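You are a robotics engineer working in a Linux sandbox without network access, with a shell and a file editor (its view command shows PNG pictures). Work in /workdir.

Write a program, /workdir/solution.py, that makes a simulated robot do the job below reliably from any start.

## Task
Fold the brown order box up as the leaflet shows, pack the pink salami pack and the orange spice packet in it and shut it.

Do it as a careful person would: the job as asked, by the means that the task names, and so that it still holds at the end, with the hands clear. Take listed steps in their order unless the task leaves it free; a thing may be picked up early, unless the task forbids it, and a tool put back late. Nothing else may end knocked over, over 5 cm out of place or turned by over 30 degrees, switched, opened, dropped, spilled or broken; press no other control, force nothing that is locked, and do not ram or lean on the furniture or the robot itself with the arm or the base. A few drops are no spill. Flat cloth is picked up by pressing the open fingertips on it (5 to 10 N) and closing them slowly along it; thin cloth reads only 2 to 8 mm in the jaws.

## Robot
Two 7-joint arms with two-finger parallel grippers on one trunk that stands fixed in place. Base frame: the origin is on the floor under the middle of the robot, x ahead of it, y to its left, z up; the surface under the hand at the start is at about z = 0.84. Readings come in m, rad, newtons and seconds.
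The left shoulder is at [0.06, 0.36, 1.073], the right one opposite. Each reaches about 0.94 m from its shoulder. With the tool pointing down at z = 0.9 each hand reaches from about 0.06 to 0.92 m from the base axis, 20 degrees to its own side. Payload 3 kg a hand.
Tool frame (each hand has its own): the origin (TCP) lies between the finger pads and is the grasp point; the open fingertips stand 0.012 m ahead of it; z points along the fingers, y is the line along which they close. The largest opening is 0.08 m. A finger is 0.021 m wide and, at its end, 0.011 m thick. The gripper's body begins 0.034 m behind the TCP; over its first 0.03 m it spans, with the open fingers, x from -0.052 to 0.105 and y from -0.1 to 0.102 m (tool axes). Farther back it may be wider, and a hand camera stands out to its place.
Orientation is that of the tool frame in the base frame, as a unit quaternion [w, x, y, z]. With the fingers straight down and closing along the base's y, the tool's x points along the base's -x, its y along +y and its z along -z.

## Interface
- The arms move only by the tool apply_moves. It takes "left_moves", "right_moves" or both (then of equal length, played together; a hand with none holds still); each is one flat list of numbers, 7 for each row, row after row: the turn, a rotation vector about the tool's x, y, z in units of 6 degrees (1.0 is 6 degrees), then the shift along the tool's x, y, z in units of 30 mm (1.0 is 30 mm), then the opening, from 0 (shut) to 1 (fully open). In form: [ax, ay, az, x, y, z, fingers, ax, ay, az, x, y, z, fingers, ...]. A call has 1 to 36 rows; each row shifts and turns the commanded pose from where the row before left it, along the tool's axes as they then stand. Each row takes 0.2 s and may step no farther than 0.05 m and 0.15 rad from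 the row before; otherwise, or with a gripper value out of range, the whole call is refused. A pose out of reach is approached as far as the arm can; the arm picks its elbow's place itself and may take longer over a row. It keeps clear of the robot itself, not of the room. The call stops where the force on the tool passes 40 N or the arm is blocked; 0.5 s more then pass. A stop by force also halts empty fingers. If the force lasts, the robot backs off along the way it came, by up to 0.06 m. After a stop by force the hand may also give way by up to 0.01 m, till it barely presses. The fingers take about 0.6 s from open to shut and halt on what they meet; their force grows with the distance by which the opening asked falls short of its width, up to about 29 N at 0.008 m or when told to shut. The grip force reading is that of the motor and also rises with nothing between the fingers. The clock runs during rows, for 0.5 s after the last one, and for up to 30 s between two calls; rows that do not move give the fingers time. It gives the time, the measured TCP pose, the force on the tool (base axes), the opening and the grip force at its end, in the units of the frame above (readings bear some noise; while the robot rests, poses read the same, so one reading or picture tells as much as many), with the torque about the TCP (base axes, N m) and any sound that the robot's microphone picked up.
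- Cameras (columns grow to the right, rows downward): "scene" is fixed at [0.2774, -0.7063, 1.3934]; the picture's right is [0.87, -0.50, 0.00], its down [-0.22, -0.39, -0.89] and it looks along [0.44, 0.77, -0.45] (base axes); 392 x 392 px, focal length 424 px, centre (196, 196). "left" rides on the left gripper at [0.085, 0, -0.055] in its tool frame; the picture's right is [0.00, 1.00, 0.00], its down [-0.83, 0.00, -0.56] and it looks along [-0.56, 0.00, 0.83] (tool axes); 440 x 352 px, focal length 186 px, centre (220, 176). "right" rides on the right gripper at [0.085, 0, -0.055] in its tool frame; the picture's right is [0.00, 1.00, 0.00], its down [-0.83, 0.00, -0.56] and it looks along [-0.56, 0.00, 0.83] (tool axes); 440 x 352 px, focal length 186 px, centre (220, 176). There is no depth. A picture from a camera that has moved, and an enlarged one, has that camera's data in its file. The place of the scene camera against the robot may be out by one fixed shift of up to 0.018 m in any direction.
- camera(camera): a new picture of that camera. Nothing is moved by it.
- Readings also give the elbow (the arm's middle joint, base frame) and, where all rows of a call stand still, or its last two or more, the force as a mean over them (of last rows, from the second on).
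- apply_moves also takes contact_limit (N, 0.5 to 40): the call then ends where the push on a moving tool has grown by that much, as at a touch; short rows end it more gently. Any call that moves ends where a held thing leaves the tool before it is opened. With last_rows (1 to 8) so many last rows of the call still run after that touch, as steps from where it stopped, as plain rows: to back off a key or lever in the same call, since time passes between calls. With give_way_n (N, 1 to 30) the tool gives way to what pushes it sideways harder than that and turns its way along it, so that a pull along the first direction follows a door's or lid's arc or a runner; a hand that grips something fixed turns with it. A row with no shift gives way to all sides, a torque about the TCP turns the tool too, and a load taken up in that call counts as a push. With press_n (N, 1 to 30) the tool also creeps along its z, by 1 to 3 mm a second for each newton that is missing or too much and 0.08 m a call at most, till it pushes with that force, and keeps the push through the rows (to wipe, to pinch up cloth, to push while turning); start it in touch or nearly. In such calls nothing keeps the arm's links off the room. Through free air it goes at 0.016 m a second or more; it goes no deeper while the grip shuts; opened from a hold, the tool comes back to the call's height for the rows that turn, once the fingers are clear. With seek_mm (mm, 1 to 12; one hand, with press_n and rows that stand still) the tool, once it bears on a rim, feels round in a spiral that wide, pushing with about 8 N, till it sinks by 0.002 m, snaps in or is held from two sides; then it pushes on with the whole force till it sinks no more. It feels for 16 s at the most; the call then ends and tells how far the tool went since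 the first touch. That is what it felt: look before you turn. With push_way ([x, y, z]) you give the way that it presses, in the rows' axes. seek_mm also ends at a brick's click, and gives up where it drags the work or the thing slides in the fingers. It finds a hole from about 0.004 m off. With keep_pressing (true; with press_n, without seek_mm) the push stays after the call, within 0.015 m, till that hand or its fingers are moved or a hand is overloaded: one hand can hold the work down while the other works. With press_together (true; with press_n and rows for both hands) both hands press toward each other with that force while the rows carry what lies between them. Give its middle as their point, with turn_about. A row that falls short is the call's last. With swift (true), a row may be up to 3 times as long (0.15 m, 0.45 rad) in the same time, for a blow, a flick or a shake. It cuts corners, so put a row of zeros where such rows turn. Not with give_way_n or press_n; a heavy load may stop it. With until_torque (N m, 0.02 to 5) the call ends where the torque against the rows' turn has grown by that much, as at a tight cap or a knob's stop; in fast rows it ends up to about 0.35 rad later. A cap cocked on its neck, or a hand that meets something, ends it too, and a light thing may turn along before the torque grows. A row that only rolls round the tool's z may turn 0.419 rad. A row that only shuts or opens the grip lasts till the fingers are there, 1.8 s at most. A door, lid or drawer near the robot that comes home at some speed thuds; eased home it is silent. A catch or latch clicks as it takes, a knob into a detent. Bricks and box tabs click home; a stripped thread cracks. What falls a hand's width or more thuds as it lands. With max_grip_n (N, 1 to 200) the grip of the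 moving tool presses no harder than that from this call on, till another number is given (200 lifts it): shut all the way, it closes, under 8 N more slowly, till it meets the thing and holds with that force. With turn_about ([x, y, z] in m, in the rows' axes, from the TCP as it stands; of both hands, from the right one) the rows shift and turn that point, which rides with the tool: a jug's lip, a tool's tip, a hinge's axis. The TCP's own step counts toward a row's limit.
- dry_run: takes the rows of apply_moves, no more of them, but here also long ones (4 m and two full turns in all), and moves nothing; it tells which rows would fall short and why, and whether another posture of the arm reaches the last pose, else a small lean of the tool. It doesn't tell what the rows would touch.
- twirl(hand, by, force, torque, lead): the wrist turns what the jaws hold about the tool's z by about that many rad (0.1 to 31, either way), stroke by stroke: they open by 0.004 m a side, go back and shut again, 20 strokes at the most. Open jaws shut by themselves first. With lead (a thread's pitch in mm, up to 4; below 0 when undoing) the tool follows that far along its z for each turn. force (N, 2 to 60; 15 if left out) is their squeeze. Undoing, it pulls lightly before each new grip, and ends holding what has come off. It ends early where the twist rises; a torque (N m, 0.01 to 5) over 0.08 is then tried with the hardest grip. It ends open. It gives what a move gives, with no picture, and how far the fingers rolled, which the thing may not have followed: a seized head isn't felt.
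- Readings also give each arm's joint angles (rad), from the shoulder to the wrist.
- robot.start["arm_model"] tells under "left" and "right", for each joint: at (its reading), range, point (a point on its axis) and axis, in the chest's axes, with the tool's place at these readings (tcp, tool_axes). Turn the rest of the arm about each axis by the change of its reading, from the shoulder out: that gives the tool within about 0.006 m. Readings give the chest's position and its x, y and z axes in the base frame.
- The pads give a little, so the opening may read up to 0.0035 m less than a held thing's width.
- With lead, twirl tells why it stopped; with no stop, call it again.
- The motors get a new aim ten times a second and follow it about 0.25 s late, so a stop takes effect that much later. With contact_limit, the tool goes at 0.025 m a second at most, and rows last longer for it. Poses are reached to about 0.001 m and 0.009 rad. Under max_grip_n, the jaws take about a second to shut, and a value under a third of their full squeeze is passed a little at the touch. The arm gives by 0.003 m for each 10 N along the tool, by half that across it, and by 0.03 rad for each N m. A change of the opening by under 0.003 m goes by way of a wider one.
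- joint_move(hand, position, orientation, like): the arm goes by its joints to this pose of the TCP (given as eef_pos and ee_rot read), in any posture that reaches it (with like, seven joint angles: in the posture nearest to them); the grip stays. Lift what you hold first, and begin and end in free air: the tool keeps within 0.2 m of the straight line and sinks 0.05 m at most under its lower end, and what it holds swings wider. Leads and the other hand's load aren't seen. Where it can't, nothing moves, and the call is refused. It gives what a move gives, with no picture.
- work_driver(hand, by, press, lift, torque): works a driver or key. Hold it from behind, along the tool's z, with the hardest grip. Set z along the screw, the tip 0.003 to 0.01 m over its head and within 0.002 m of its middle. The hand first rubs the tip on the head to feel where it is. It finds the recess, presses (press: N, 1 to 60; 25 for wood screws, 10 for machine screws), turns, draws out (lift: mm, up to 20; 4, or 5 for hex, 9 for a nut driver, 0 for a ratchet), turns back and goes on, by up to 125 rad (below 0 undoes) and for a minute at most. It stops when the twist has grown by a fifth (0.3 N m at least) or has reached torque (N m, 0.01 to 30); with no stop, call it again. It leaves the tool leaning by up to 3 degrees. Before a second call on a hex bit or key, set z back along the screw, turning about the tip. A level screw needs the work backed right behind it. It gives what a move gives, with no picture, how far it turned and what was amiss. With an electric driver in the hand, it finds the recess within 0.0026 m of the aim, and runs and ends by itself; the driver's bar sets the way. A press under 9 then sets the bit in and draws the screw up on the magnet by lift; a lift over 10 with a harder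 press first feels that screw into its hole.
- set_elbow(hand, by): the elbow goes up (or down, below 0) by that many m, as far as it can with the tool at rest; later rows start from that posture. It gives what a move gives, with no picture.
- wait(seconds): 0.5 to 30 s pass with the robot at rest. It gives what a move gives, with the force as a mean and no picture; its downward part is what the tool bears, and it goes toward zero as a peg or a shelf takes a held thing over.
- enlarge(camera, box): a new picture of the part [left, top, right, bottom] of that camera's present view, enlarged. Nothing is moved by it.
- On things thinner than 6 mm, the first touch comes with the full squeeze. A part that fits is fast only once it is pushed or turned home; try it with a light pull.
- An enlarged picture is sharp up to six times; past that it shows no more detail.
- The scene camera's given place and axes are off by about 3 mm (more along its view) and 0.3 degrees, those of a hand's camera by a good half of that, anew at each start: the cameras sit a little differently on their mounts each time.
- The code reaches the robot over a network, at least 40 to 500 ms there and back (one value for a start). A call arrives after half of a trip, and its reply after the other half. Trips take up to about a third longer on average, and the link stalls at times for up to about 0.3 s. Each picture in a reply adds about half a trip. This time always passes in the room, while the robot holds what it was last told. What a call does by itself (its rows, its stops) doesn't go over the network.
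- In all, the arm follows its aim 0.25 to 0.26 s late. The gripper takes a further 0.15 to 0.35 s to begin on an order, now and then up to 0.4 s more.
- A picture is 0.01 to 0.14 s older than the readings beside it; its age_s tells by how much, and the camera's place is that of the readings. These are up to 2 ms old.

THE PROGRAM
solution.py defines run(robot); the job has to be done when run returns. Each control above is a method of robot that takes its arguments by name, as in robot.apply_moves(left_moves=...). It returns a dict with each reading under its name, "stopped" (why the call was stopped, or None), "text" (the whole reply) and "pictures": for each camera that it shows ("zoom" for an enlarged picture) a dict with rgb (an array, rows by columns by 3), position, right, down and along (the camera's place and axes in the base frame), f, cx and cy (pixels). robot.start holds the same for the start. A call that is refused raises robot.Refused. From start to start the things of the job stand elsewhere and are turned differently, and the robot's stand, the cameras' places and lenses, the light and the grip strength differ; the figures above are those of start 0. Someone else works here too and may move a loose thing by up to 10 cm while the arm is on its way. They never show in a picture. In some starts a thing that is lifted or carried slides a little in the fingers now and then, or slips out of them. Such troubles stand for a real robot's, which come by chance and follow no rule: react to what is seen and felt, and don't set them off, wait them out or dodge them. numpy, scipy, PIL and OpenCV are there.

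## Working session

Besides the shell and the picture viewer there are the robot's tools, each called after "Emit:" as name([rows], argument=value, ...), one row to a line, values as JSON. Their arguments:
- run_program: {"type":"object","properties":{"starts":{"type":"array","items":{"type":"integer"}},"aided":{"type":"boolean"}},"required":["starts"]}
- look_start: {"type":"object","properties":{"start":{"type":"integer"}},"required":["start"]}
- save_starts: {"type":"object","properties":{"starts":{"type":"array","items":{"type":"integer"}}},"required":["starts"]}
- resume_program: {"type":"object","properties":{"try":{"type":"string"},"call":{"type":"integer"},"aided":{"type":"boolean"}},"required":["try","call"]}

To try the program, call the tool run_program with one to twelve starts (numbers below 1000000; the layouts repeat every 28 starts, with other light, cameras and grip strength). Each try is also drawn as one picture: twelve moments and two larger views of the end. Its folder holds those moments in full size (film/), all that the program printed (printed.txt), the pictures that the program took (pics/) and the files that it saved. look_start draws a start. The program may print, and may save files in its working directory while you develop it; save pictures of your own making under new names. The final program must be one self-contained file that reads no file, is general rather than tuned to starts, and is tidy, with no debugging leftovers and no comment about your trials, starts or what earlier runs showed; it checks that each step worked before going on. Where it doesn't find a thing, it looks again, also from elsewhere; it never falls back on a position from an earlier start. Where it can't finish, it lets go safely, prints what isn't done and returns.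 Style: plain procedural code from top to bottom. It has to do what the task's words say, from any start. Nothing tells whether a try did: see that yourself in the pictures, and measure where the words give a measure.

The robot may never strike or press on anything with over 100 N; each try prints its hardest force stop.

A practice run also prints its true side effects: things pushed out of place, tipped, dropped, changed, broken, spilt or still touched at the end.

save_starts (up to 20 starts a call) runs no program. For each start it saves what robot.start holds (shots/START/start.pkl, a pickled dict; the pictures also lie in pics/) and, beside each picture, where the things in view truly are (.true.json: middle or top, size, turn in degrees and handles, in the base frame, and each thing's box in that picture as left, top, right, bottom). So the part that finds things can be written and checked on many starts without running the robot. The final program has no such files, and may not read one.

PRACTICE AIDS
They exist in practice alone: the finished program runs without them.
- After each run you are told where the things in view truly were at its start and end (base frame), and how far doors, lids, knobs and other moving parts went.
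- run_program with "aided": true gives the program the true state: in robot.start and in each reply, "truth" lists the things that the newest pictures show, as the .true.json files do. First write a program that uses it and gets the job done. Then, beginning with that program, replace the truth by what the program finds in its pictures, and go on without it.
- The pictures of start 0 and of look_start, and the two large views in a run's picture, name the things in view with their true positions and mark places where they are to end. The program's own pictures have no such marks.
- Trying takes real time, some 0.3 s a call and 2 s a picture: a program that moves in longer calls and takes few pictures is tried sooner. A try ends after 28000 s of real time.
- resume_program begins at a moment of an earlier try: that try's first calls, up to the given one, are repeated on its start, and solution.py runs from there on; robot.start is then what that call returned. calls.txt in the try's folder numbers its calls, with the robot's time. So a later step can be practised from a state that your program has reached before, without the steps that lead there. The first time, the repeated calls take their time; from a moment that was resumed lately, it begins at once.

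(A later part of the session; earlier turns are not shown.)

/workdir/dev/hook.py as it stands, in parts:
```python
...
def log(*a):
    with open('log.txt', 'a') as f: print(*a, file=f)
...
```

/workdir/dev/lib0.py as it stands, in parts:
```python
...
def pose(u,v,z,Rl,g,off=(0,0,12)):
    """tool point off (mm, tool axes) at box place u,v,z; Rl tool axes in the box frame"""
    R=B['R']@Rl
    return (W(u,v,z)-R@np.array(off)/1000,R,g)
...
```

Emit:
run_program(starts=[14,0,8,23,22,7], aided=true)

```text
start 14: the program ran to its end; ended at 706 s after 701 calls; force stops 0; side effects: none; picture: runs/063_start14/film.png
truly, at the start (base frame, m): brown order box middle [0.607, 0.181, 0.841], turned -86.0 degrees; pink salami pack middle [0.621, -0.201, 0.853], turned -22.0 degrees; brown order box inside top [0.611, 0.181, 0.843], turned -86.0 degrees; orange spice packet middle [0.662, -0.13, 0.852], turned -31.0 degrees; small steel tray middle [0.639, -0.165, 0.846], turned -26.0 degrees; brown order box right inner wall middle [0.619, -0.004, 0.841], turned to -0.0 degrees (shut 90.0, open 0.0); brown order box right wall top middle [0.617, 0.028, 0.841], turned to -0.0 degrees (shut 90.0, open 0.0); brown order box right front ear middle [0.539, 0.071, 0.841], turned to -0.0 degrees (shut 90.0, open 0.0); brown order box left front ear middle [0.525, 0.281, 0.841], turned to -0.0 degrees (shut 90.0, open 0.0); brown order box right outer wall middle [0.615, 0.062, 0.841], turned to -0.0 degrees (shut 90.0, open 0.0); brown order box left outer wall middle [0.599, 0.3, 0.841], turned to -0.0 degrees (shut 90.0, open 0.0); brown order box front wall middle [0.531, 0.176, 0.841], turned to 0.0 degrees (shut 90.0, open 0.0); brown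 order box left wall top middle [0.597, 0.334, 0.841], turned to -0.0 degrees (shut 90.0, open 0.0); brown order box left inner wall middle [0.595, 0.366, 0.841], turned to -0.0 degrees (shut 90.0, open 0.0); brown order box right back ear middle [0.689, 0.081, 0.841], turned to 0.0 degrees (shut 90.0, open 0.0); brown order box left back ear middle [0.676, 0.291, 0.841], turned to 0.0 degrees (shut 90.0, open 0.0)
truly, at the end (base frame, m): brown order box middle [0.59, 0.184, 0.841], turned -90.0 degrees; pink salami pack middle [0.621, -0.201, 0.853], turned -22.0 degrees; brown order box inside top [0.594, 0.184, 0.843], turned -90.0 degrees; orange spice packet middle [0.662, -0.13, 0.852], turned -31.0 degrees; brown order box left lid wing middle [0.668, 0.281, 0.941], turned to 20.9 degrees (shut 90.0, open 0.0); brown order box right lid wing middle [0.657, 0.107, 0.95], turned to 90.5 degrees (shut 90.0, open 0.0); brown order box tuck flap middle [0.722, 0.183, 0.989], turned to -1.1 degrees (shut 90.0, open 0.0); brown order box right wall top middle [0.59, 0.099, 0.903], turned to 90.3 degrees (shut 90.0, open 0.0); brown order box left wall top middle [0.591, 0.269, 0.903], turned to 89.7 degrees (shut 90.0, open 0.0); brown order box lid middle [0.674, 0.183, 0.936], turned to -34.0 degrees (shut 90.0, open 0.0); brown order box left back ear middle [0.621, 0.269, 0.873], turned to 89.3 degrees (shut 90.0, open 0.0); brown order box right inner wall middle [0.59, 0.102, 0.873], turned to 89.0 degrees (shut 90.0, open 0.0); brown order box right outer wall middle [0.59, 0.095, 0.872], turned to 89.5 degrees (shut 90.0, open 0.0); brown order box right back ear middle [0.62, 0.099, 0.873], turned to 89.3 degrees (shut 90.0, open 0.0); brown order box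 left outer wall middle [0.591, 0.272, 0.872], turned to 89.5 degrees (shut 90.0, open 0.0); brown order box left inner wall middle [0.591, 0.265, 0.873], turned to 89.6 degrees (shut 90.0, open 0.0)
truly, parts that move: brown order box right inner wall turns from 90 (shut) to 0 (open) degrees: -0 at the start, -0 to 111.2 on the way, 89 at the end; brown order box right wall top turns from 90 (shut) to 0 (open) degrees: -0 at the start, -0 to 91.9 on the way, 90.3 at the end; brown order box right front ear turns from 90 (shut) to 0 (open) degrees: -0 at the start, -23.2 to 165.1 on the way, 89.3 at the end; brown order box left front ear turns from 90 (shut) to 0 (open) degrees: -0 at the start, -23.2 to 164.4 on the way, 89.3 at the end; brown order box right outer wall turns from 90 (shut) to 0 (open) degrees: -0 at the start, -0.2 to 90.4 on the way, 89.5 at the end; brown order box left outer wall turns from 90 (shut) to 0 (open) degrees: -0 at the start, -1.4 to 90.4 on the way, 89.5 at the end; brown order box front wall turns from 90 (shut) to 0 (open) degrees: 0 at the start, -0.1 to 148.5 on the way, 87.1 at the end; brown order box left wall top turns from 90 (shut) to 0 (open) degrees: -0 at the start, -0 to 91.1 on the way, 89.7 at the end
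prepare_left_wing: the left hand did not get hold of the wing
prepare_left_wing: the left hand did not get hold of the wing
prepare_left_wing: the left hand did not get hold of the wing
Not done: prepare left wing, prepare tuck, pack salami, pack spice, shut lid

start 0: the program ran to its end; ended at 696 s after 666 calls; force stops 1, the hardest at 41 N; side effects: none; picture: runs/063_start0/film.png
truly, at the start (base frame, m): brown order box middle [0.689, 0.246, 0.841], turned -65.0 degrees; pink salami pack middle [0.683, -0.071, 0.853], turned 98.0 degrees; brown order box inside top [0.693, 0.248, 0.843], turned -65.0 degrees; orange spice packet middle [0.601, -0.073, 0.852], turned 89.0 degrees; brown order box left front ear middle [0.577, 0.31, 0.841], turned to -0.0 degrees (shut 90.0, open 0.0); order box leaflet middle [0.859, -0.193, 0.973], turned -87.0 degrees; small steel tray middle [0.643, -0.075, 0.846], turned 94.0 degrees; brown order box front wall middle [0.62, 0.214, 0.841], turned to 0.0 degrees (shut 90.0, open 0.0); brown order box left outer wall middle [0.64, 0.354, 0.841], turned to -0.0 degrees (shut 90.0, open 0.0); brown order box left wall top middle [0.625, 0.385, 0.841], turned to -0.0 degrees (shut 90.0, open 0.0); brown order box left inner wall middle [0.612, 0.415, 0.841], turned to -0.0 degrees (shut 90.0, open 0.0); brown order box left back ear middle [0.714, 0.373, 0.841], turned to 0.0 degrees (shut 90.0, open 0.0); brown order box right front ear middle [0.665, 0.119, 0.841], turned to -0.0 degrees (shut 90.0, open 0.0); brown order box back wall middle [0.759, 0.278, 0.841], turned to -0.0 degrees (shut 90.0, open 0.0); brown order box right inner wall middle [0.767, 0.077, 0.841], turned to -0.0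 degrees (shut 90.0, open 0.0); brown order box right outer wall middle [0.739, 0.138, 0.841], turned to -0.0 degrees (shut 90.0, open 0.0)
truly, at the end (base frame, m): brown order box middle [0.58, 0.18, 0.841], turned -88.0 degrees; pink salami pack middle [0.683, -0.071, 0.853], turned 98.0 degrees; brown order box inside top [0.584, 0.181, 0.843], turned -88.0 degrees; orange spice packet middle [0.601, -0.073, 0.852], turned 89.0 degrees; brown order box right wall top middle [0.582, 0.095, 0.903], turned to 89.3 degrees (shut 90.0, open 0.0); brown order box left lid wing middle [0.668, 0.282, 0.927], turned to 0.1 degrees (shut 90.0, open 0.0); brown order box lid middle [0.672, 0.183, 0.927], turned to -47.1 degrees (shut 90.0, open 0.0); brown order box right lid wing middle [0.675, 0.084, 0.927], turned to -0.5 degrees (shut 90.0, open 0.0); brown order box tuck flap middle [0.731, 0.185, 0.968], turned to -1.3 degrees (shut 90.0, open 0.0); brown order box right inner wall middle [0.582, 0.099, 0.873], turned to 90.1 degrees (shut 90.0, open 0.0); brown order box right outer wall middle [0.582, 0.092, 0.872], turned to 89.5 degrees (shut 90.0, open 0.0); brown order box left front ear middle [0.549, 0.266, 0.871], turned to 85.8 degrees (shut 90.0, open 0.0); brown order box left back ear middle [0.608, 0.273, 0.873], turned to 71.1 degrees (shut 90.0, open 0.0); brown order box left inner wall middle [0.574, 0.346, 0.882], turned to 3.9 degrees (shut 90.0, open 0.0); brown order box front wall middle [0.532, 0.179, 0.872], turned to 87.9 degrees (shut 90.0, open 0.0); brown order box right back ear middle [0.613, 0.096, 0.873], turned to 89.3 degrees (shut 90.0, open 0.0)
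truly, parts that move: brown order box left front ear turns from 90 (shut) to 0 (open) degrees: -0 at the start, -23.9 to 163.2 on the way, 85.8 at the end; brown order box front wall turns from 90 (shut) to 0 (open) degrees: 0 at the start, -0.6 to 148.6 on the way, 87.9 at the end; brown order box left outer wall turns from 90 (shut) to 0 (open) degrees: -0 at the start, -1.4 to 18.7 on the way, 7.4 at the end; brown order box left wall top turns from 90 (shut) to 0 (open) degrees: -0 at the start, -0.4 to 107.2 on the way, 51.7 at the end; brown order box left inner wall turns from 90 (shut) to 0 (open) degrees: -0 at the start, -0.4 to 16.9 on the way, 3.9 at the end; brown order box left back ear turns from 90 (shut) to 0 (open) degrees: 0 at the start, -3 to 158.9 on the way, 71.1 at the end; brown order box right front ear turns from 90 (shut) to 0 (open) degrees: -0 at the start, -23.9 to 161.6 on the way, 89.3 at the end; brown order box back wall turns from 90 (shut) to 0 (open) degrees: -0 at the start, -0 to 137.9 on the way, 81.7 at the end
build_left_side: the side wall did not come up
build_left_side: the inner wall did not roll in
build_left_side: the inner wall did not roll in
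Not done: build left side, prepare right wing, prepare left wing, prepare tuck, pack salami, pack spice, shut lid

start 8: the program ran to its end; ended at 892 s after 674 calls; force stops 1, the hardest at 40 N; side effects: none; picture: runs/063_start8/film.png
truly, at the start (base frame, m): brown order box middle [0.749, 0.277, 0.841], turned 37.0 degrees; pink salami pack middle [0.674, -0.105, 0.853], turned 50.0 degrees; brown order box inside top [0.747, 0.28, 0.843], turned 37.0 degrees; orange spice packet middle [0.618, -0.045, 0.852], turned 41.0 degrees; brown order box left lid wing middle [0.578, 0.338, 0.841], turned to 0.0 degrees (shut 90.0, open 0.0); brown order box tuck flap middle [0.614, 0.456, 0.841], turned to -0.0 degrees (shut 90.0, open 0.0); brown order box lid middle [0.657, 0.398, 0.841], turned to -0.0 degrees (shut 90.0, open 0.0); brown order box left back ear middle [0.62, 0.274, 0.841], turned to 0.0 degrees (shut 90.0, open 0.0); small steel tray middle [0.645, -0.077, 0.846], turned 46.0 degrees; order box leaflet middle [0.877, -0.065, 0.973], turned -90.0 degrees; brown order box back wall middle [0.703, 0.338, 0.841], turned to -0.0 degrees (shut 90.0, open 0.0); brown order box left outer wall middle [0.654, 0.205, 0.841], turned to -0.0 degrees (shut 90.0, open 0.0); brown order box left wall top middle [0.627, 0.185, 0.841], turned to -0.0 degrees (shut 90.0, open 0.0); brown order box right lid wing middle [0.737, 0.457, 0.841], turned to 0.0 degrees (shut 90.0, open 0.0); brown order box left inner wall middle [0.6, 0.165, 0.841], turned to -0.0 degrees (shut 90.0, open 0.0); brown order box right back ear middle [0.787, 0.4, 0.841], turned to 0.0 degrees (shut 90.0, open 0.0)
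truly, at the end (base frame, m): brown order box middle [0.578, 0.215, 0.841], turned -88.0 degrees; pink salami pack middle [0.674, -0.105, 0.853], turned 50.0 degrees; brown order box inside top [0.582, 0.216, 0.843], turned -88.0 degrees; orange spice packet middle [0.618, -0.045, 0.852], turned 41.0 degrees; brown order box right wall top middle [0.58, 0.13, 0.903], turned to 90.2 degrees (shut 90.0, open 0.0); brown order box left lid wing middle [0.666, 0.317, 0.927], turned to 0.3 degrees (shut 90.0, open 0.0); brown order box lid middle [0.67, 0.219, 0.927], turned to -48.6 degrees (shut 90.0, open 0.0); brown order box right lid wing middle [0.673, 0.12, 0.926], turned to -0.6 degrees (shut 90.0, open 0.0); brown order box tuck flap middle [0.73, 0.221, 0.966], turned to -1.2 degrees (shut 90.0, open 0.0); brown order box right inner wall middle [0.58, 0.134, 0.873], turned to 89.1 degrees (shut 90.0, open 0.0); brown order box right outer wall middle [0.581, 0.127, 0.872], turned to 89.5 degrees (shut 90.0, open 0.0); brown order box left front ear middle [0.547, 0.3, 0.871], turned to 88.1 degrees (shut 90.0, open 0.0); brown order box left back ear middle [0.606, 0.308, 0.873], turned to 72.1 degrees (shut 90.0, open 0.0); brown order box left inner wall middle [0.572, 0.381, 0.881], turned to 2.7 degrees (shut 90.0, open 0.0); brown order box front wall middle [0.53, 0.214, 0.872], turned to 88.1 degrees (shut 90.0, open 0.0); brown order box right back ear middle [0.611, 0.131, 0.873], turned to 89.3 degrees (shut 90.0, open 0.0)
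truly, parts that move: brown order box left lid wing turns from 90 (shut) to 0 (open) degrees: 0 at the start, 0 to 11.5 on the way, 0.3 at the end; brown order box tuck flap turns from 90 (shut) to 0 (open) degrees: -0 at the start, -5.8 to 9.8 on the way, -1.2 at the end; brown order box lid turns from 90 (shut) to 0 (open) degrees: -0 at the start, -92.9 to 17.9 on the way, -48.6 at the end; brown order box left back ear turns from 90 (shut) to 0 (open) degrees: 0 at the start, -3.7 to 158.1 on the way, 72.1 at the end; brown order box back wall turns from 90 (shut) to 0 (open) degrees: -0 at the start, -0 to 138.2 on the way, 82.2 at the end; brown order box left outer wall turns from 90 (shut) to 0 (open) degrees: -0 at the start, -1.5 to 19 on the way, 7 at the end; brown order box left wall top turns from 90 (shut) to 0 (open) degrees: -0 at the start, -0.1 to 108.4 on the way, 53.3 at the end; brown order box right lid wing turns from 90 (shut) to 0 (open) degrees: 0 at the start, -0.8 to 0.1 on the way, -0.6 at the end
build_left_side: the side wall did not come up
build_left_side: the inner wall did not roll in
build_left_side: the inner wall did not roll in
Not done: build left side, prepare right wing, prepare left wing, prepare tuck, pack salami, pack spice, shut lid

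start 23: the program ran to its end; ended at 598 s after 561 calls; force stops 1, the hardest at 55 N; side effects: order flap is still touched; picture: runs/063_start23/film.png
truly, at the start (base frame, m): brown order box middle [0.713, 0.236, 0.841], turned -64.0 degrees; pink salami pack middle [0.757, -0.214, 0.853], turned -177.0 degrees; brown order box inside top [0.717, 0.238, 0.843], turned -64.0 degrees; orange spice packet middle [0.751, -0.296, 0.852], turned 174.0 degrees; brown order box left front ear middle [0.6, 0.297, 0.841], turned to -0.0 degrees (shut 90.0, open 0.0); brown order box front wall middle [0.645, 0.202, 0.841], turned to 0.0 degrees (shut 90.0, open 0.0); brown order box left outer wall middle [0.661, 0.343, 0.841], turned to -0.0 degrees (shut 90.0, open 0.0); brown order box left wall top middle [0.646, 0.373, 0.841], turned to -0.0 degrees (shut 90.0, open 0.0); brown order box left inner wall middle [0.632, 0.403, 0.841], turned to -0.0 degrees (shut 90.0, open 0.0); brown order box right front ear middle [0.692, 0.109, 0.841], turned to -0.0 degrees (shut 90.0, open 0.0); brown order box left back ear middle [0.735, 0.364, 0.841], turned to 0.0 degrees (shut 90.0, open 0.0); small steel tray middle [0.757, -0.254, 0.846], turned 179.0 degrees; brown order box back wall middle [0.783, 0.27, 0.841], turned to -0.0 degrees (shut 90.0, open 0.0); brown order box right outer wall middle [0.766, 0.129, 0.841], turned to -0.0 degrees (shut 90.0, open 0.0); brown order box right wall top middle [0.78, 0.099, 0.841], turned to -0.0 degrees (shut 90.0, open 0.0)
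truly, at the end (base frame, m): brown order box middle [0.664, 0.068, 0.847], turned -91.0 degrees; pink salami pack middle [0.757, -0.214, 0.853], turned -177.0 degrees; brown order box inside top [0.668, 0.067, 0.848], turned -91.0 degrees; orange spice packet middle [0.751, -0.296, 0.852], turned 174.0 degrees; brown order box tuck flap middle [0.801, 0.064, 0.989], turned to -1.6 degrees (shut 90.0, open 0.0); brown order box left lid wing middle [0.756, 0.164, 0.935], turned to 0.9 degrees (shut 90.0, open 0.0); brown order box lid middle [0.754, 0.065, 0.935], turned to -26.0 degrees (shut 90.0, open 0.0); brown order box left back ear middle [0.72, 0.171, 0.87], turned to -0.9 degrees (shut 90.0, open 0.0); brown order box back wall middle [0.717, 0.066, 0.871], turned to 82.2 degrees (shut 90.0, open 0.0); brown order box right wall top middle [0.668, -0.018, 0.907], turned to 89.3 degrees (shut 90.0, open 0.0); brown order box right lid wing middle [0.751, -0.034, 0.934], turned to -0.3 degrees (shut 90.0, open 0.0); brown order box right front ear middle [0.635, -0.017, 0.881], turned to 89.3 degrees (shut 90.0, open 0.0); brown order box right inner wall middle [0.665, -0.014, 0.878], turned to 90.0 degrees (shut 90.0, open 0.0); brown order box right outer wall middle [0.665, -0.021, 0.877], turned to 89.4 degrees (shut 90.0, open 0.0); brown order box right back ear middle [0.695, -0.018, 0.874], turned to 89.3 degrees (shut 90.0, open 0.0); brown order box front wall middle [0.617, 0.069, 0.882], turned to 82.5 degrees (shut 90.0, open 0.0)
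truly, parts that move: brown order box left front ear turns from 90 (shut) to 0 (open) degrees: -0 at the start, -22.1 to -0 on the way, -9.7 at the end; brown order box front wall turns from 90 (shut) to 0 (open) degrees: 0 at the start, -0.5 to 147.8 on the way, 82.5 at the end; brown order box left outer wall turns from 90 (shut) to 0 (open) degrees: -0 at the start, -1.5 to 0.6 on the way, 0.1 at the end; brown order box left wall top turns from 90 (shut) to 0 (open) degrees: -0 at the start, -0.1 to -0 on the way, -0.1 at the end; brown order box left inner wall turns from 90 (shut) to 0 (open) degrees: -0 at the start, -0.1 to -0 on the way, -0.1 at the end; brown order box right front ear turns from 90 (shut) to 0 (open) degrees: -0 at the start, -22.1 to 162.6 on the way, 89.3 at the end; brown order box left back ear turns from 90 (shut) to 0 (open) degrees: 0 at the start, -3.4 to 0.2 on the way, -0.9 at the end; brown order box back wall turns from 90 (shut) to 0 (open) degrees: -0 at the start, -0.2 to 138.2 on the way, 82.2 at the end
raise_back_wall: the right hand was stopped: stopped in row 1 (left hand): the arm was blocked (hand on the other arm); the commanded pose is now the measured one
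while letting go: the right hand was stopped: stopped in row 9 (left hand): the force on the tool passed its limit at 55 N (the readings are from after the stop) (hand on the other arm); the commanded pose is now the measured one
open_lid_wide: the left hand cannot reach its place
open_lid_wide: the left hand cannot reach its place
open_lid_wide: the left hand cannot reach its place
Not done: open lid wide, build left side, prepare right wing, prepare left wing, prepare tuck, pack salami, pack spice, shut lid

start 22: the program ran to its end; ended at 984 s after 739 calls; force stops 6, the hardest at 56 N; side effects: none; picture: runs/063_start22/film.png
truly, at the start (base frame, m): brown order box middle [0.664, 0.378, 0.841], turned -57.0 degrees; pink salami pack middle [0.636, 0.019, 0.853], turned -169.0 degrees; brown order box inside top [0.668, 0.381, 0.843], turned -57.0 degrees; orange spice packet middle [0.641, -0.063, 0.852], turned -178.0 degrees; small steel tray middle [0.641, -0.02, 0.846], turned -173.0 degrees; order box leaflet middle [0.863, -0.054, 0.973], turned -93.0 degrees; brown order box left front ear middle [0.544, 0.425, 0.841], turned to -0.0 degrees (shut 90.0, open 0.0); brown order box front wall middle [0.6, 0.337, 0.841], turned to 0.0 degrees (shut 90.0, open 0.0); brown order box left outer wall middle [0.599, 0.478, 0.841], turned to -0.0 degrees (shut 90.0, open 0.0); brown order box left wall top middle [0.581, 0.507, 0.841], turned to -0.0 degrees (shut 90.0, open 0.0); brown order box left inner wall middle [0.563, 0.534, 0.841], turned to -0.0 degrees (shut 90.0, open 0.0); brown order box right front ear middle [0.659, 0.249, 0.841], turned to -0.0 degrees (shut 90.0, open 0.0); brown order box right inner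 wall middle [0.766, 0.223, 0.841], turned to -0.0 degrees (shut 90.0, open 0.0); brown order box left back ear middle [0.67, 0.508, 0.841], turned to 0.0 degrees (shut 90.0, open 0.0); brown order box right wall top middle [0.748, 0.25, 0.841], turned to -0.0 degrees (shut 90.0, open 0.0); brown order box right outer wall middle [0.729, 0.279, 0.841], turned to -0.0 degrees (shut 90.0, open 0.0)
truly, at the end (base frame, m): brown order box middle [0.691, 0.228, 0.884], turned -80.0 degrees; pink salami pack middle [0.636, 0.019, 0.853], turned -169.0 degrees; brown order box inside top [0.694, 0.229, 0.881], turned -80.0 degrees; orange spice packet middle [0.641, -0.063, 0.852], turned -178.0 degrees; brown order box front wall middle [0.701, 0.23, 0.938], turned to 91.3 degrees (shut 90.0, open 0.0); brown order box left wall top middle [0.732, 0.322, 0.907], turned to 93.0 degrees (shut 90.0, open 0.0); brown order box left outer wall middle [0.704, 0.32, 0.896], turned to 89.6 degrees (shut 90.0, open 0.0); brown order box left inner wall middle [0.705, 0.313, 0.896], turned to 86.3 degrees (shut 90.0, open 0.0); brown order box left lid wing middle [0.792, 0.346, 0.853], turned to 0.6 degrees (shut 90.0, open 0.0); brown order box right wall top middle [0.761, 0.154, 0.907], turned to 92.3 degrees (shut 90.0, open 0.0); brown order box back wall middle [0.737, 0.236, 0.85], turned to 84.6 degrees (shut 90.0, open 0.0); brown order box right inner wall middle [0.733, 0.153, 0.896], turned to 87.1 degrees (shut 90.0, open 0.0); brown order box right outer wall middle [0.734, 0.146, 0.896], turned to 89.5 degrees (shut 90.0, open 0.0); brown order box lid middle [0.81, 0.249, 0.853], turned to -24.0 degrees (shut 90.0, open 0.0); brown order box right lid wing middle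 [0.825, 0.175, 0.875], turned to 94.1 degrees (shut 90.0, open 0.0); brown order box tuck flap middle [0.88, 0.261, 0.845], turned to 0.9 degrees (shut 90.0, open 0.0)
truly, parts that move: brown order box left front ear turns from 90 (shut) to 0 (open) degrees: -0 at the start, -26.8 to 160.6 on the way, 89.3 at the end; brown order box front wall turns from 90 (shut) to 0 (open) degrees: 0 at the start, -0.5 to 149.4 on the way, 91.3 at the end; brown order box left outer wall turns from 90 (shut) to 0 (open) degrees: -0 at the start, -1.5 to 90.4 on the way, 89.6 at the end; brown order box left wall top turns from 90 (shut) to 0 (open) degrees: -0 at the start, -0.1 to 94 on the way, 93 at the end; brown order box left inner wall turns from 90 (shut) to 0 (open) degrees: -0 at the start, -0.1 to 110.2 on the way, 86.3 at the end; brown order box right front ear turns from 90 (shut) to 0 (open) degrees: -0 at the start, -26.8 to 167 on the way, 89.3 at the end; brown order box right inner wall turns from 90 (shut) to 0 (open) degrees: -0 at the start, -0 to 111 on the way, 87.1 at the end; brown order box left back ear turns from 90 (shut) to 0 (open) degrees: 0 at the start, -4.2 to 160.4 on the way, 89.3 at the end
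raise_back_wall: the left hand did not get hold of the tuck
while letting go: the right hand was stopped: stopped in row 9 (left hand): the force on the tool passed its limit at 56 N (the readings are from after the stop) (hand on the other arm); the commanded pose is now the measured one
prepare_right_wing: the right hand cannot reach its place
prepare_right_wing: the right hand cannot reach its place
prepare_right_wing: the left hand was stopped: stopped in row 16 (left hand): the force on the tool passed its limit at 46 N (the readings are from after the stop); the commanded pose is now the measured one
Not done: prepare right wing, prepare left wing, prepare tuck, pack salami, pack spice, shut lid

start 7: the program ran to its end; ended at 762 s after 733 calls; force stops 1, the hardest at 40 N; side effects: none; picture: runs/063_start7/film.png
truly, at the start (base frame, m): brown order box middle [0.67, 0.27, 0.841], turned -74.0 degrees; pink salami pack middle [0.677, -0.068, 0.853], turned -94.0 degrees; brown order box inside top [0.674, 0.271, 0.843], turned -74.0 degrees; orange spice packet middle [0.758, -0.084, 0.852], turned -103.0 degrees; small steel tray middle [0.717, -0.073, 0.846], turned -98.0 degrees; brown order box left front ear middle [0.569, 0.351, 0.841], turned to -0.0 degrees (shut 90.0, open 0.0); brown order box left outer wall middle [0.638, 0.385, 0.841], turned to -0.0 degrees (shut 90.0, open 0.0); brown order box front wall middle [0.596, 0.25, 0.841], turned to 0.0 degrees (shut 90.0, open 0.0); brown order box left wall top middle [0.628, 0.417, 0.841], turned to -0.0 degrees (shut 90.0, open 0.0); brown order box left inner wall middle [0.619, 0.449, 0.841], turned to -0.0 degrees (shut 90.0, open 0.0); order box leaflet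 middle [0.927, -0.115, 0.973], turned -90.0 degrees; brown order box right inner wall middle [0.72, 0.092, 0.841], turned to -0.0 degrees (shut 90.0, open 0.0); brown order box left back ear middle [0.714, 0.392, 0.841], turned to 0.0 degrees (shut 90.0, open 0.0); brown order box right wall top middle [0.711, 0.123, 0.841], turned to -0.0 degrees (shut 90.0, open 0.0); brown order box right front ear middle [0.626, 0.149, 0.841], turned to -0.0 degrees (shut 90.0, open 0.0); brown order box back wall middle [0.744, 0.291, 0.841], turned to -0.0 degrees (shut 90.0, open 0.0)
truly, at the end (base frame, m): brown order box middle [0.609, 0.161, 0.841], turned -87.0 degrees; pink salami pack middle [0.677, -0.068, 0.853], turned -94.0 degrees; brown order box inside top [0.613, 0.161, 0.843], turned -87.0 degrees; orange spice packet middle [0.758, -0.084, 0.852], turned -103.0 degrees; brown order box left lid wing middle [0.681, 0.262, 0.941], turned to 23.1 degrees (shut 90.0, open 0.0); brown order box right lid wing middle [0.68, 0.088, 0.95], turned to 90.9 degrees (shut 90.0, open 0.0); brown order box tuck flap middle [0.741, 0.167, 0.989], turned to -1.1 degrees (shut 90.0, open 0.0); brown order box right wall top middle [0.613, 0.076, 0.902], turned to 91.1 degrees (shut 90.0, open 0.0); brown order box left wall top middle [0.605, 0.246, 0.903], turned to 90.3 degrees (shut 90.0, open 0.0); brown order box lid middle [0.693, 0.165, 0.936], turned to -34.8 degrees (shut 90.0, open 0.0); brown order box left back ear middle [0.635, 0.248, 0.873], turned to 89.3 degrees (shut 90.0, open 0.0); brown order box right inner wall middle [0.613, 0.08, 0.873], turned to 88.2 degrees (shut 90.0, open 0.0); brown order box right outer wall middle [0.613, 0.073, 0.872],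 turned to 89.5 degrees (shut 90.0, open 0.0); brown order box right back ear middle [0.643, 0.078, 0.873], turned to 89.3 degrees (shut 90.0, open 0.0); brown order box left outer wall middle [0.605, 0.25, 0.872], turned to 89.5 degrees (shut 90.0, open 0.0); brown order box left inner wall middle [0.605, 0.242, 0.873], turned to 89.0 degrees (shut 90.0, open 0.0)
truly, parts that move: brown order box left front ear turns from 90 (shut) to 0 (open) degrees: -0 at the start, -23.2 to 159.5 on the way, 89.3 at the end; brown order box left outer wall turns from 90 (shut) to 0 (open) degrees: -0 at the start, -1.4 to 90.4 on the way, 89.5 at the end; brown order box front wall turns from 90 (shut) to 0 (open) degrees: 0 at the start, 0 to 148.3 on the way, 86.8 at the end; brown order box left wall top turns from 90 (shut) to 0 (open) degrees: -0 at the start, -0.1 to 91.8 on the way, 90.3 at the end; brown order box left inner wall turns from 90 (shut) to 0 (open) degrees: -0 at the start, -0 to 111.3 on the way, 89 at the end; brown order box right inner wall turns from 90 (shut) to 0 (open) degrees: -0 at the start, -0 to 110.1 on the way, 88.2 at the end; brown order box left back ear turns from 90 (shut) to 0 (open) degrees: 0 at the start, -2.9 to 161.2 on the way, 89.3 at the end; brown order box right wall top turns from 90 (shut) to 0 (open) degrees: -0 at the start, -0 to 92.3 on the way, 91.1 at the end
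prepare_left_wing: the left hand did not get hold of the wing
prepare_left_wing: the left hand did not get hold of the wing
prepare_left_wing: the left hand did not get hold of the wing
Not done: prepare left wing, prepare tuck, pack salami, pack spice, shut lid
```

```bash
cd /workdir; cat > dev/sec.sh <<'E'
# sec.sh RUN START FROM TO [q] : log lines of calls FROM..TO (joints only with q)
awk -v a=$3 -v b=$4 '{ if ($1 ~ /^[0-9]+$/) n=$1+0; if (n>=a && n<=b) print }' /workdir/runs/$(printf %03d $1)_start$2/log.txt | sed -E "s/the force on the tool passed its limit/FORCE/; s/\(the readings are from after the stop\)//; s/; the commanded pose.*//; s/ cov[0-9.]+ mis/ m/; s/ [0-9.]+s \|\|/ ||/; s/ \| box -?0,-?0,-?0$//; $([ -z "$5" ] && echo 's/ q[-0-9.,]+ / /')" | cut -c1-210
E
for s in 14 0 8 23 22 7; do echo "#### $s"; grep -E "^==|PRINT|!!|REFUSED" runs/063_start$s/log.txt | grep -v "heard: click" | sed -E 's/ q[-0-9.,]+ / /; s/the force on the tool passed its limit/FORCE/; s/\(the readings are from after the stop\)//; s/; the commanded pose.*//; s/\|.*!!/!!/; s/ t=.*//' | cut -c1-170 | tr '\n' ';' | sed 's/== //g'; echo; done
```

```text
#### 14
survey call 0;lay_blank_ready call 44;calibrate call 96;raise_back_wall call 120;fold_front_wall call 197;build_right_side call 255;open_lid_wide call 397;build_left_side call 420;prepare_right_wing call 530;prepare_left_wing call 573;PRINT prepare_left_wing: the left hand did not get hold of the wing;PRINT prepare_left_wing: the left hand did not get hold of the wing;PRINT prepare_left_wing: the left hand did not get hold of the wing;PRINT Not done: prepare left wing, prepare tuck, pack salami, pack spice, shut lid;end call 701;
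#### 0
survey call 0;lay_blank_ready call 44;calibrate call 116;raise_back_wall call 142;fold_front_wall call 217;build_right_side call 275;open_lid_wide call 427;build_left_side call 452;PRINT build_left_side: the side wall did not come up; 584 raise_side:1012 L -191,-19,37.2 F1,1,-1 w79.5 !! ['stopped in row 7 (left hand): FORCE at 41 N ;PRINT build_left_side: the inner wall did not roll in;PRINT build_left_side: the inner wall did not roll in;PRINT Not done: build left side, prepare right wing, prepare left wing, prepare tuck, pack salami, pack spice, shut lid;end call 666;
#### 8
survey call 0;lay_blank_ready call 44;calibrate call 124;raise_back_wall call 150;fold_front_wall call 223; 263 fold_front_wall:929 L -35,-8,33.3 F-1,-1,8 w2.9 !! ['stopped in row 6 (left hand): FORCE at 40 N ;build_right_side call 283;open_lid_wide call 435;build_left_side call 458;PRINT build_left_side: the side wall did not come up;PRINT build_left_side: the inner wall did not roll in;PRINT build_left_side: the inner wall did not roll in;PRINT Not done: build left side, prepare right wing, prepare left wing, prepare tuck, pack salami, pack spice, shut lid;end call 674;
#### 23
survey call 0;lay_blank_ready call 47;calibrate call 101;raise_back_wall call 127; 178 fold_back_wall:850 R 60,8,7.7 F-1,-1,3 w5.1 !! ['stopped in row 1 (left hand): the arm was blocked (hand on the other arm);PRINT raise_back_wall: the right hand was stopped: stopped in row 1 (left hand): the arm was blocked (hand on the other arm); 190 let_go:1415 R 69,-11,172.7 F2,-1,-1 w20.4 !! ['right OOR: row 9 (row 9: the arm would meet the other arm; short by 0.007 m and 0.0 rad)', 'stopped in row 9 (left han;PRINT while letting go: the right hand was stopped: stopped in row 9 (left hand): FORCE at 55 N  (hand on the other arm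);fold_front_wall call 253;build_right_side call 311;open_lid_wide call 465; 470 open_lid_wide:1156 L -46,182,134.3 F1,-1,2 w55.7 !! ['left OOR: row 3 (row 3: the arm is stretched; short by 0.006 m and 0.0 rad)'];PRINT open_lid_wide: the left hand cannot reach its place; 476 let_go:1415 L -62,180,170.4 F-1,-0,1 w71.9 !! ['left OOR: row 3 (row 3: the arm is stretched; short by 0.025 m and 0.0 rad)']; 509 open_lid_wide:1156 L -45,180,132.6 F-1,-1,1 w56.0 !! ['left OOR: row 3 (row 3: the arm is stretched; short by 0.007 m and 0.0 rad)'];PRINT open_lid_wide: the left hand cannot reach its place; 515 let_go:1415 L -55,179,159.9 F-1,0,0 w72.1 !! ['left OOR: row 2 (row 2: the arm is stretched; short by 0.011 m and 0.0 rad)']; 548 open_lid_wide:1156 L -45,176,136.5 F-1,0,2 w56.0 !! ['left OOR: row 2 (row 2: the arm is stretched; short by 0.004 m and 0.0 rad)'];PRINT open_lid_wide: the left hand cannot reach its place; 554 let_go:1415 L -54,176,155.1 F0,0,0 w72.2 !! ['left OOR: row 2 (row 2: the arm is stretched; short by 0.02 m and 0.0 rad)'];PRINT Not done: open lid wide, build left side, prepare right wing, prepare left wing, prepare tuck, pack salami, pack spice, shut lid;end call 561;
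#### 22
survey call 0;lay_blank_ready call 44;calibrate call 114;raise_back_wall call 142; 179 hold_base:787 R 61,6,7.4 F1,0,1 w4.5 !! ['stopped in row 7 (right hand): FORCE at 40 N ;PRINT raise_back_wall: the left hand did not get hold of the tuck; 207 let_go:1415 R 70,-6,172.0 F1,0,-0 w20.2 !! ['stopped in row 9 (left hand): FORCE at 56 N  (hand on the other arm);PRINT while letting go: the right hand was stopped: stopped in row 9 (left hand): FORCE at 56 N  (hand on the other arm); 254 hold_base:787 R 62,7,7.3 F-0,-0,1 w3.3 !! ['stopped in row 7 (right hand): FORCE at 40 N ;fold_front_wall call 296;build_right_side call 354;open_lid_wide call 508;build_left_side call 531;prepare_right_wing call 639; 660 fold_wing:1206 R 18,94,104.2 F1,-0,1 w56.1 !! ['right OOR: row 6 (row 6: the arm would meet the other arm; short by 0.005 m and 0.0 rad)'];PRINT prepare_right_wing: the right hand cannot reach its place; 672 let_go:1415 R 38,90,197.6 F1,-0,1 w71.9 !! ['stopped in row 6 (left hand): FORCE at 40 N  (hand on the other arm); 685 take_side_wall:1141 L -96,-17,97.8 F-1,-0,3 w23.2 !! ['stopped in row 20 (left hand): FORCE at 40 N ; 705 fold_wing:1197 R 174,21,150.7 F0,0,1 w80.0 !! ['right OOR: row 8 (row 8: the arm is stretched; short by 0.036 m and 0.052 rad)'];PRINT prepare_right_wing: the right hand cannot reach its place; 717 let_go:1415 R 202,21,199.5 F-1,-0,-1 w80.0 !! ['right OOR: row 4 (row 4: the arm is stretched; short by 0.022 m and 0.0 rad)']; 726 take_side_wall:1141 L -84,-1,109.1 F0,1,5 w24.0 !! ['stopped in row 16 (left hand): FORCE at 46 N ;PRINT prepare_right_wing: the left hand was stopped: stopped in row 16 (left hand): FORCE at 46 N ;PRINT Not done: prepare right wing, prepare left wing, prepare tuck, pack salami, pack spice, shut lid;end call 739;
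#### 7
survey call 0;lay_blank_ready call 50;calibrate call 120;raise_back_wall call 146; 179 hold_base:787 R 60,6,7.5 F1,0,1 w3.7 !! ['stopped in row 7 (right hand): FORCE at 40 N ;fold_front_wall call 221;build_right_side call 279;open_lid_wide call 431;build_left_side call 454;prepare_right_wing call 562;prepare_left_wing call 605;PRINT prepare_left_wing: the left hand did not get hold of the wing;PRINT prepare_left_wing: the left hand did not get hold of the wing;PRINT prepare_left_wing: the left hand did not get hold of the wing;PRINT Not done: prepare left wing, prepare tuck, pack salami, pack spice, shut lid;end call 733;
```

```bash
cd /workdir; sh dev/sec.sh 63 14 436 500 | grep -v -E "lift_side|go_near|lift_edge" | cut -c1-140; echo ....; sh dev/sec.sh 63 14 528 600 q | cut -c1-170
```

```text
 437 fold_back_ear:972 L -167,101,35.9 F-1,-1,0 w79.6 | FW=88 BW=82 | box 0,-1,0
 439 fold_back_ear:973 L -162,23,38.5 F-1,1,-1 w79.5 | FW=88 BW=82 LFE=-10 LBE=53 | box 1,-1,0
 441 fold_back_ear:975 L -92,30,37.0 F-1,-1,-1 w64.3 | FW=87 BW=82 LFE=-10 LBE=160 | box 2,1,-1
 443 fold_back_ear:976 L -136,27,40.6 F1,-5,7 w64.9 | FW=87 BW=82 LFE=-10 LBE=94 | box 1,1,-1
 445 fold_back_ear:977 L -150,20,96.0 F0,1,-0 w64.3 | FW=87 BW=82 LFE=-10 LBE=72 | box 1,0,0
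 447 fold_front_ear:985 L -139,-73,36.6 F-0,0,0 w48.5 | FW=87 BW=82 LFE=-10 LBE=72 | box 1,0,0
 449 fold_front_ear:986 L -89,-29,36.9 F-0,1,1 w48.5 | FW=88 BW=82 LFE=164 LBE=72 | box 1,0,0 tilt 1
 451 fold_front_ear:987 L -128,-27,36.0 F-0,0,-1 w48.1 | FW=88 BW=82 LFE=106 LBE=72 | box 1,-0,0 tilt 1
 453 fold_front_ear:988 L -167,-23,69.5 F0,1,-1 w48.3 | FW=88 BW=82 LFE=86 LBE=72 | box 1,-0,0
 FIT18 l 588,179,-91.1 FW=88 BW=82 L=-45 TF=-2 LFE=86 LBE=80 m0.13 || err 0.7,0.5,-0.1 LBE+8
 483 raise_side:1012 L -177,-22,19.6 F-1,-1,0 w79.8 | FW=88 BW=82 LFE=86 LBE=72 LWT=14 LIW=3 | box 1,-1,0
 485 raise_side:1014 L -65,-22,118.5 F-1,0,0 w40.0 | FW=88 BW=82 LBE=86 LOW=74 LWT=29 LIW=10 | box 1,-1,0
 487 raise_side:1016 L -27,-22,79.9 F-1,-1,2 w35.8 | FW=87 BW=82 L=-47 LOW=90 LWT=75 LIW=14 | box 1,-1,0
 489 raise_side:1017 L -141,-22,106.2 F-0,-1,-0 w40.1 | FW=87 BW=82 LFE=86 LBE=83 LOW=45 LWT=36 LIW=4 | box 1,-1,0
 FIT19 l 589,179,-91.2 FW=86 BW=83 L=-46 TF=-3 LFE=85 LBE=80 LOW=47 LWT=35 m0.14 || err 1.8,1.2,-0.2 
 495 roll_side:1030 L -223,-12,94.3 F0,0,1 w63.9 | FW=88 BW=82 L=-47 LFE=86 LOW=45 LWT=36 LIW=4 | box 1,-2,0
 497 roll_side:1031 L -93,-12,55.6 F-0,-2,5 w63.9 | FW=87 BW=82 LOW=87 LWT=84 LIW=32 | box 1,-2,0
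 499 roll_side:1032 L -77,-12,50.7 F1,-1,2 w32.1 | FW=87 BW=82 LOW=88 LWT=91 LIW=34 | box 1,-2,0
....
 529 release:954 R 80,-52,89.0 F-0,-1,-0 w32.1 q0.1,0.5,0.7,2.1,0.2,0.4,-1.1 | FW=87 BW=82 | box 1,-1,0
== prepare_right_wing call 530 t=548.5 real 1623s
 531 go_near:529 R 176,22,347.6 F-0,-0,1 w79.6 q-0.1,0.2,0.6,1.6,0.2,1.2,-1.1 | FW=87 BW=82 L=-47 | box 1,-1,0
 FIT20 r 588,178,-91.0 FW=89 BW=80 L=-45 TF=-2 m0.28 || err -0.1,0.1,-0.0 
 535 fold_wing:1197 R 149,71,81.6 F0,-0,-0 w79.6 q-0.1,0.7,0.7,1.8,0.6,0.5,-1.7 | FW=87 BW=82
 537 fold_wing:1198 R 112,71,70.9 F0,0,0 w79.6 q-0.0,0.7,0.7,1.8,0.6,0.5,-1.6 | FW=87 BW=82
 539 fold_wing:1199 R 103,55,106.3 F2,1,0 w32.2 q-0.1,0.6,0.7,1.8,0.6,0.5,-1.6 | FW=87 BW=82 RW=9 | box -0,-0,0 tilt 1
 541 fold_wing:1201 R 104,66,107.4 F0,-0,-0 w24.1 q-0.1,0.8,0.7,1.7,0.7,0.7,-1.5 | FW=87 BW=82 RW=4 | box -0,-0,-1
 543 pinch:501 R 104,65,107.2 F0,-0,0 w2.3 q-0.1,0.8,0.7,1.7,0.7,0.7,-1.5 | FW=87 BW=83 RW=-1 | box -1,1,0
 545 fold_wing:1203 R 77,60,119.3 F6,-3,6 w2.4 q0.4,0.6,0.4,1.6,-0.5,0.8,1.0 | FW=87 BW=82 L=-28 TF=-1 RW=85 | box -1,1,-1 tilt 1
 547 fold_wing:1204 R 79,61,118.7 F6,-1,6 w12.2 q0.4,0.6,0.4,1.6,-0.5,0.8,1.0 | FW=87 BW=82 L=-28 TF=-1 RW=80 | box -1,1,0 tilt 1
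 549 fold_wing:1205 R 31,83,119.8 F3,-1,0 w55.9 q0.2,0.8,0.6,1.5,-0.5,0.6,1.0 | FW=87 BW=82 L=-46 TF=-1 RW=135 | box -2,2,0 tilt 1
 551 fold_wing:1206 R 12,99,97.1 F10,-5,13 w55.8 q0.0,1.1,1.0,1.3,-1.0,0.9,1.1 | FW=87 BW=82 L=-62 TF=-1 RW=172 | box -2,3,1
 553 fold_wing:1207 R 54,78,126.1 F0,1,0 w55.7 q-0.1,1.0,1.1,1.5,-1.0,0.8,1.2 | FW=87 BW=82 L=-35 TF=-1 RW=92 | box -2,2,0
 555 fold_wing:1208 R 65,50,163.6 F-1,-0,-0 w55.7 q-0.2,0.9,1.2,1.6,-1.0,0.8,1.3 | FW=87 BW=82 L=-35 TF=-1 RW=92 | box -2,2,0
 557 fold_wing:1209 R 146,20,243.8 F1,-0,-0 w55.7 q-0.6,0.7,1.5,1.9,-0.9,0.9,1.2 | FW=87 BW=82 L=-35 RW=92 | box -2,1,0
 559 ease_off:497 L -87,-10,16.9 F-0,-0,4 w8.7 q0.3,0.3,-0.1,2.3,0.0,0.6,0.1 | FW=87 BW=82 L=-35 RW=92 | box -2,1,0
 561 release:953 L -87,-10,18.0 F0,-0,2 w24.0 q0.3,0.3,-0.1,2.3,0.0,0.6,0.1 | FW=87 BW=82 L=-35 RW=92 | box -2,1,0
 563 release:954 L -86,-11,75.2 F0,-1,-0 w24.0 q0.3,0.1,-0.1,2.3,0.0,0.7,0.1 | FW=87 BW=82 L=-35 RW=92 | box -2,1,0
 565 go_near:529 L -176,22,348.8 F0,-0,0 w79.8 q0.1,-0.0,-0.3,1.8,0.4,1.4,-1.8 | FW=87 BW=82 L=-35 TF=-1 RW=92 | box -2,1,0
 568 go_near:529 R 177,19,347.9 F-1,0,1 w79.5 q-0.6,1.0,1.8,1.6,-0.8,1.4,-0.5 | L=-35 TF=-1 RW=92 | box -2,1,0
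 570 swing_to:468 R 176,21,348.2 F-0,0,1 w79.5 q-0.5,0.4,1.2,1.6,-0.1,1.2,-0.9 | L=-35 TF=-1 RW=92 | box -2,1,0
 FIT21 lr 590,179,-91.1 FW=86 BW=84 L=-37 RW=92 m0.18 || err 2.1,-0.7,-0.1 
== prepare_left_wing call 573 t=591.7 real 1825s
 574 take_side_wall:1141 R 87,-11,73.9 F-0,-1,0 w24.4 q0.2,0.7,0.6,1.6,-0.4,1.0,1.0 | FW=87 BW=82 L=-35 TF=-1 RW=92 | box -1,-2,0
 576 hold_side_wall:1056 R 86,-11,28.9 F-1,1,-0 w24.4 q0.2,0.7,0.6,1.6,-0.5,0.9,1.0 | FW=87 BW=82 L=-34 RW=91 | box -0,-1,0
 578 hold_side_wall:1057 R 86,-11,20.1 F0,0,0 w24.4 q0.2,0.8,0.6,1.6,-0.5,0.9,1.0 | FW=87 BW=82 L=-34 RW=91 | box -0,-1,0
 580 hold_side_wall:1058 R 85,-10,16.8 F4,-5,20 w24.4 q0.2,0.8,0.6,1.6,-0.5,0.9,1.0 | FW=87 BW=82 L=-35 RW=91 | box -0,-1,1
 582 hold_side_wall:1059 R 85,-10,17.0 F3,-3,23 w8.7 q0.3,0.8,0.6,1.6,-0.5,0.9,1.0 | FW=87 BW=82 L=-35 RW=91 | box -1,-1,0
 584 bear_down:492 R 85,-10,17.0 F1,-1,17 w8.7 q0.3,0.8,0.6,1.6,-0.5,0.9,1.0 | FW=87 BW=82 L=-35 RW=91 | box -1,-1,0
 586 go_near:529 L -177,21,347.6 F-0,-0,-0 w79.8 q0.1,-0.0,-0.3,1.8,0.4,1.5,-1.8 | FW=87 BW=82 L=-35 RW=91 | box -1,-1,0
 FIT22 l 591,179,-90.7 FW=87 BW=83 L=-35 TF=-2 RW=92 m0.20 || err 1.2,-0.3,0.3 
 590 fold_wing:1197 L -150,59,91.8 F1,1,0 w79.8 q0.1,0.4,-0.3,1.9,0.9,1.2,-2.3 | FW=87 BW=83 RW=91 | box -0,-1,-0
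 592 fold_wing:1198 L -112,59,81.3 F-1,1,1 w79.8 q0.1,0.4,-0.2,2.0,1.0,1.2,-2.3 | FW=87 BW=83 RW=91 | box -0,-1,-0
 594 fold_wing:1199 L -104,53,105.7 F-1,2,-1 w32.0 q0.1,0.4,-0.2,2.0,1.0,1.2,-2.2 | FW=87 BW=83 LW=45 RW=92 | box -1,-2,1 tilt 1
 596 fold_wing:1201 L -106,65,106.1 F-1,0,-0 w24.0 q0.0,0.5,-0.2,1.8,1.0,1.4,-2.1 | FW=87 BW=83 LW=31 RW=92 | box -0,-1,-0 tilt 1
 598 pinch:501 L -109,66,106.7 F-4,3,-0 w13.0 q0.0,0.5,-0.2,1.8,1.0,1.4,-2.1 | FW=87 BW=83 LW=21 RW=93 | box -1,-2,1 tilt 2
PRINT prepare_left_wing: the left hand did not get hold of the wing
 600 ease_off:497 L -109,66,106.6 F-6,5,1 w13.0 q0.0,0.5,-0.2,1.8,1.0,1.4,-2.1 | FW=87 BW=83 LW=21 RW=93 | box -1,-2,1 tilt 2
```

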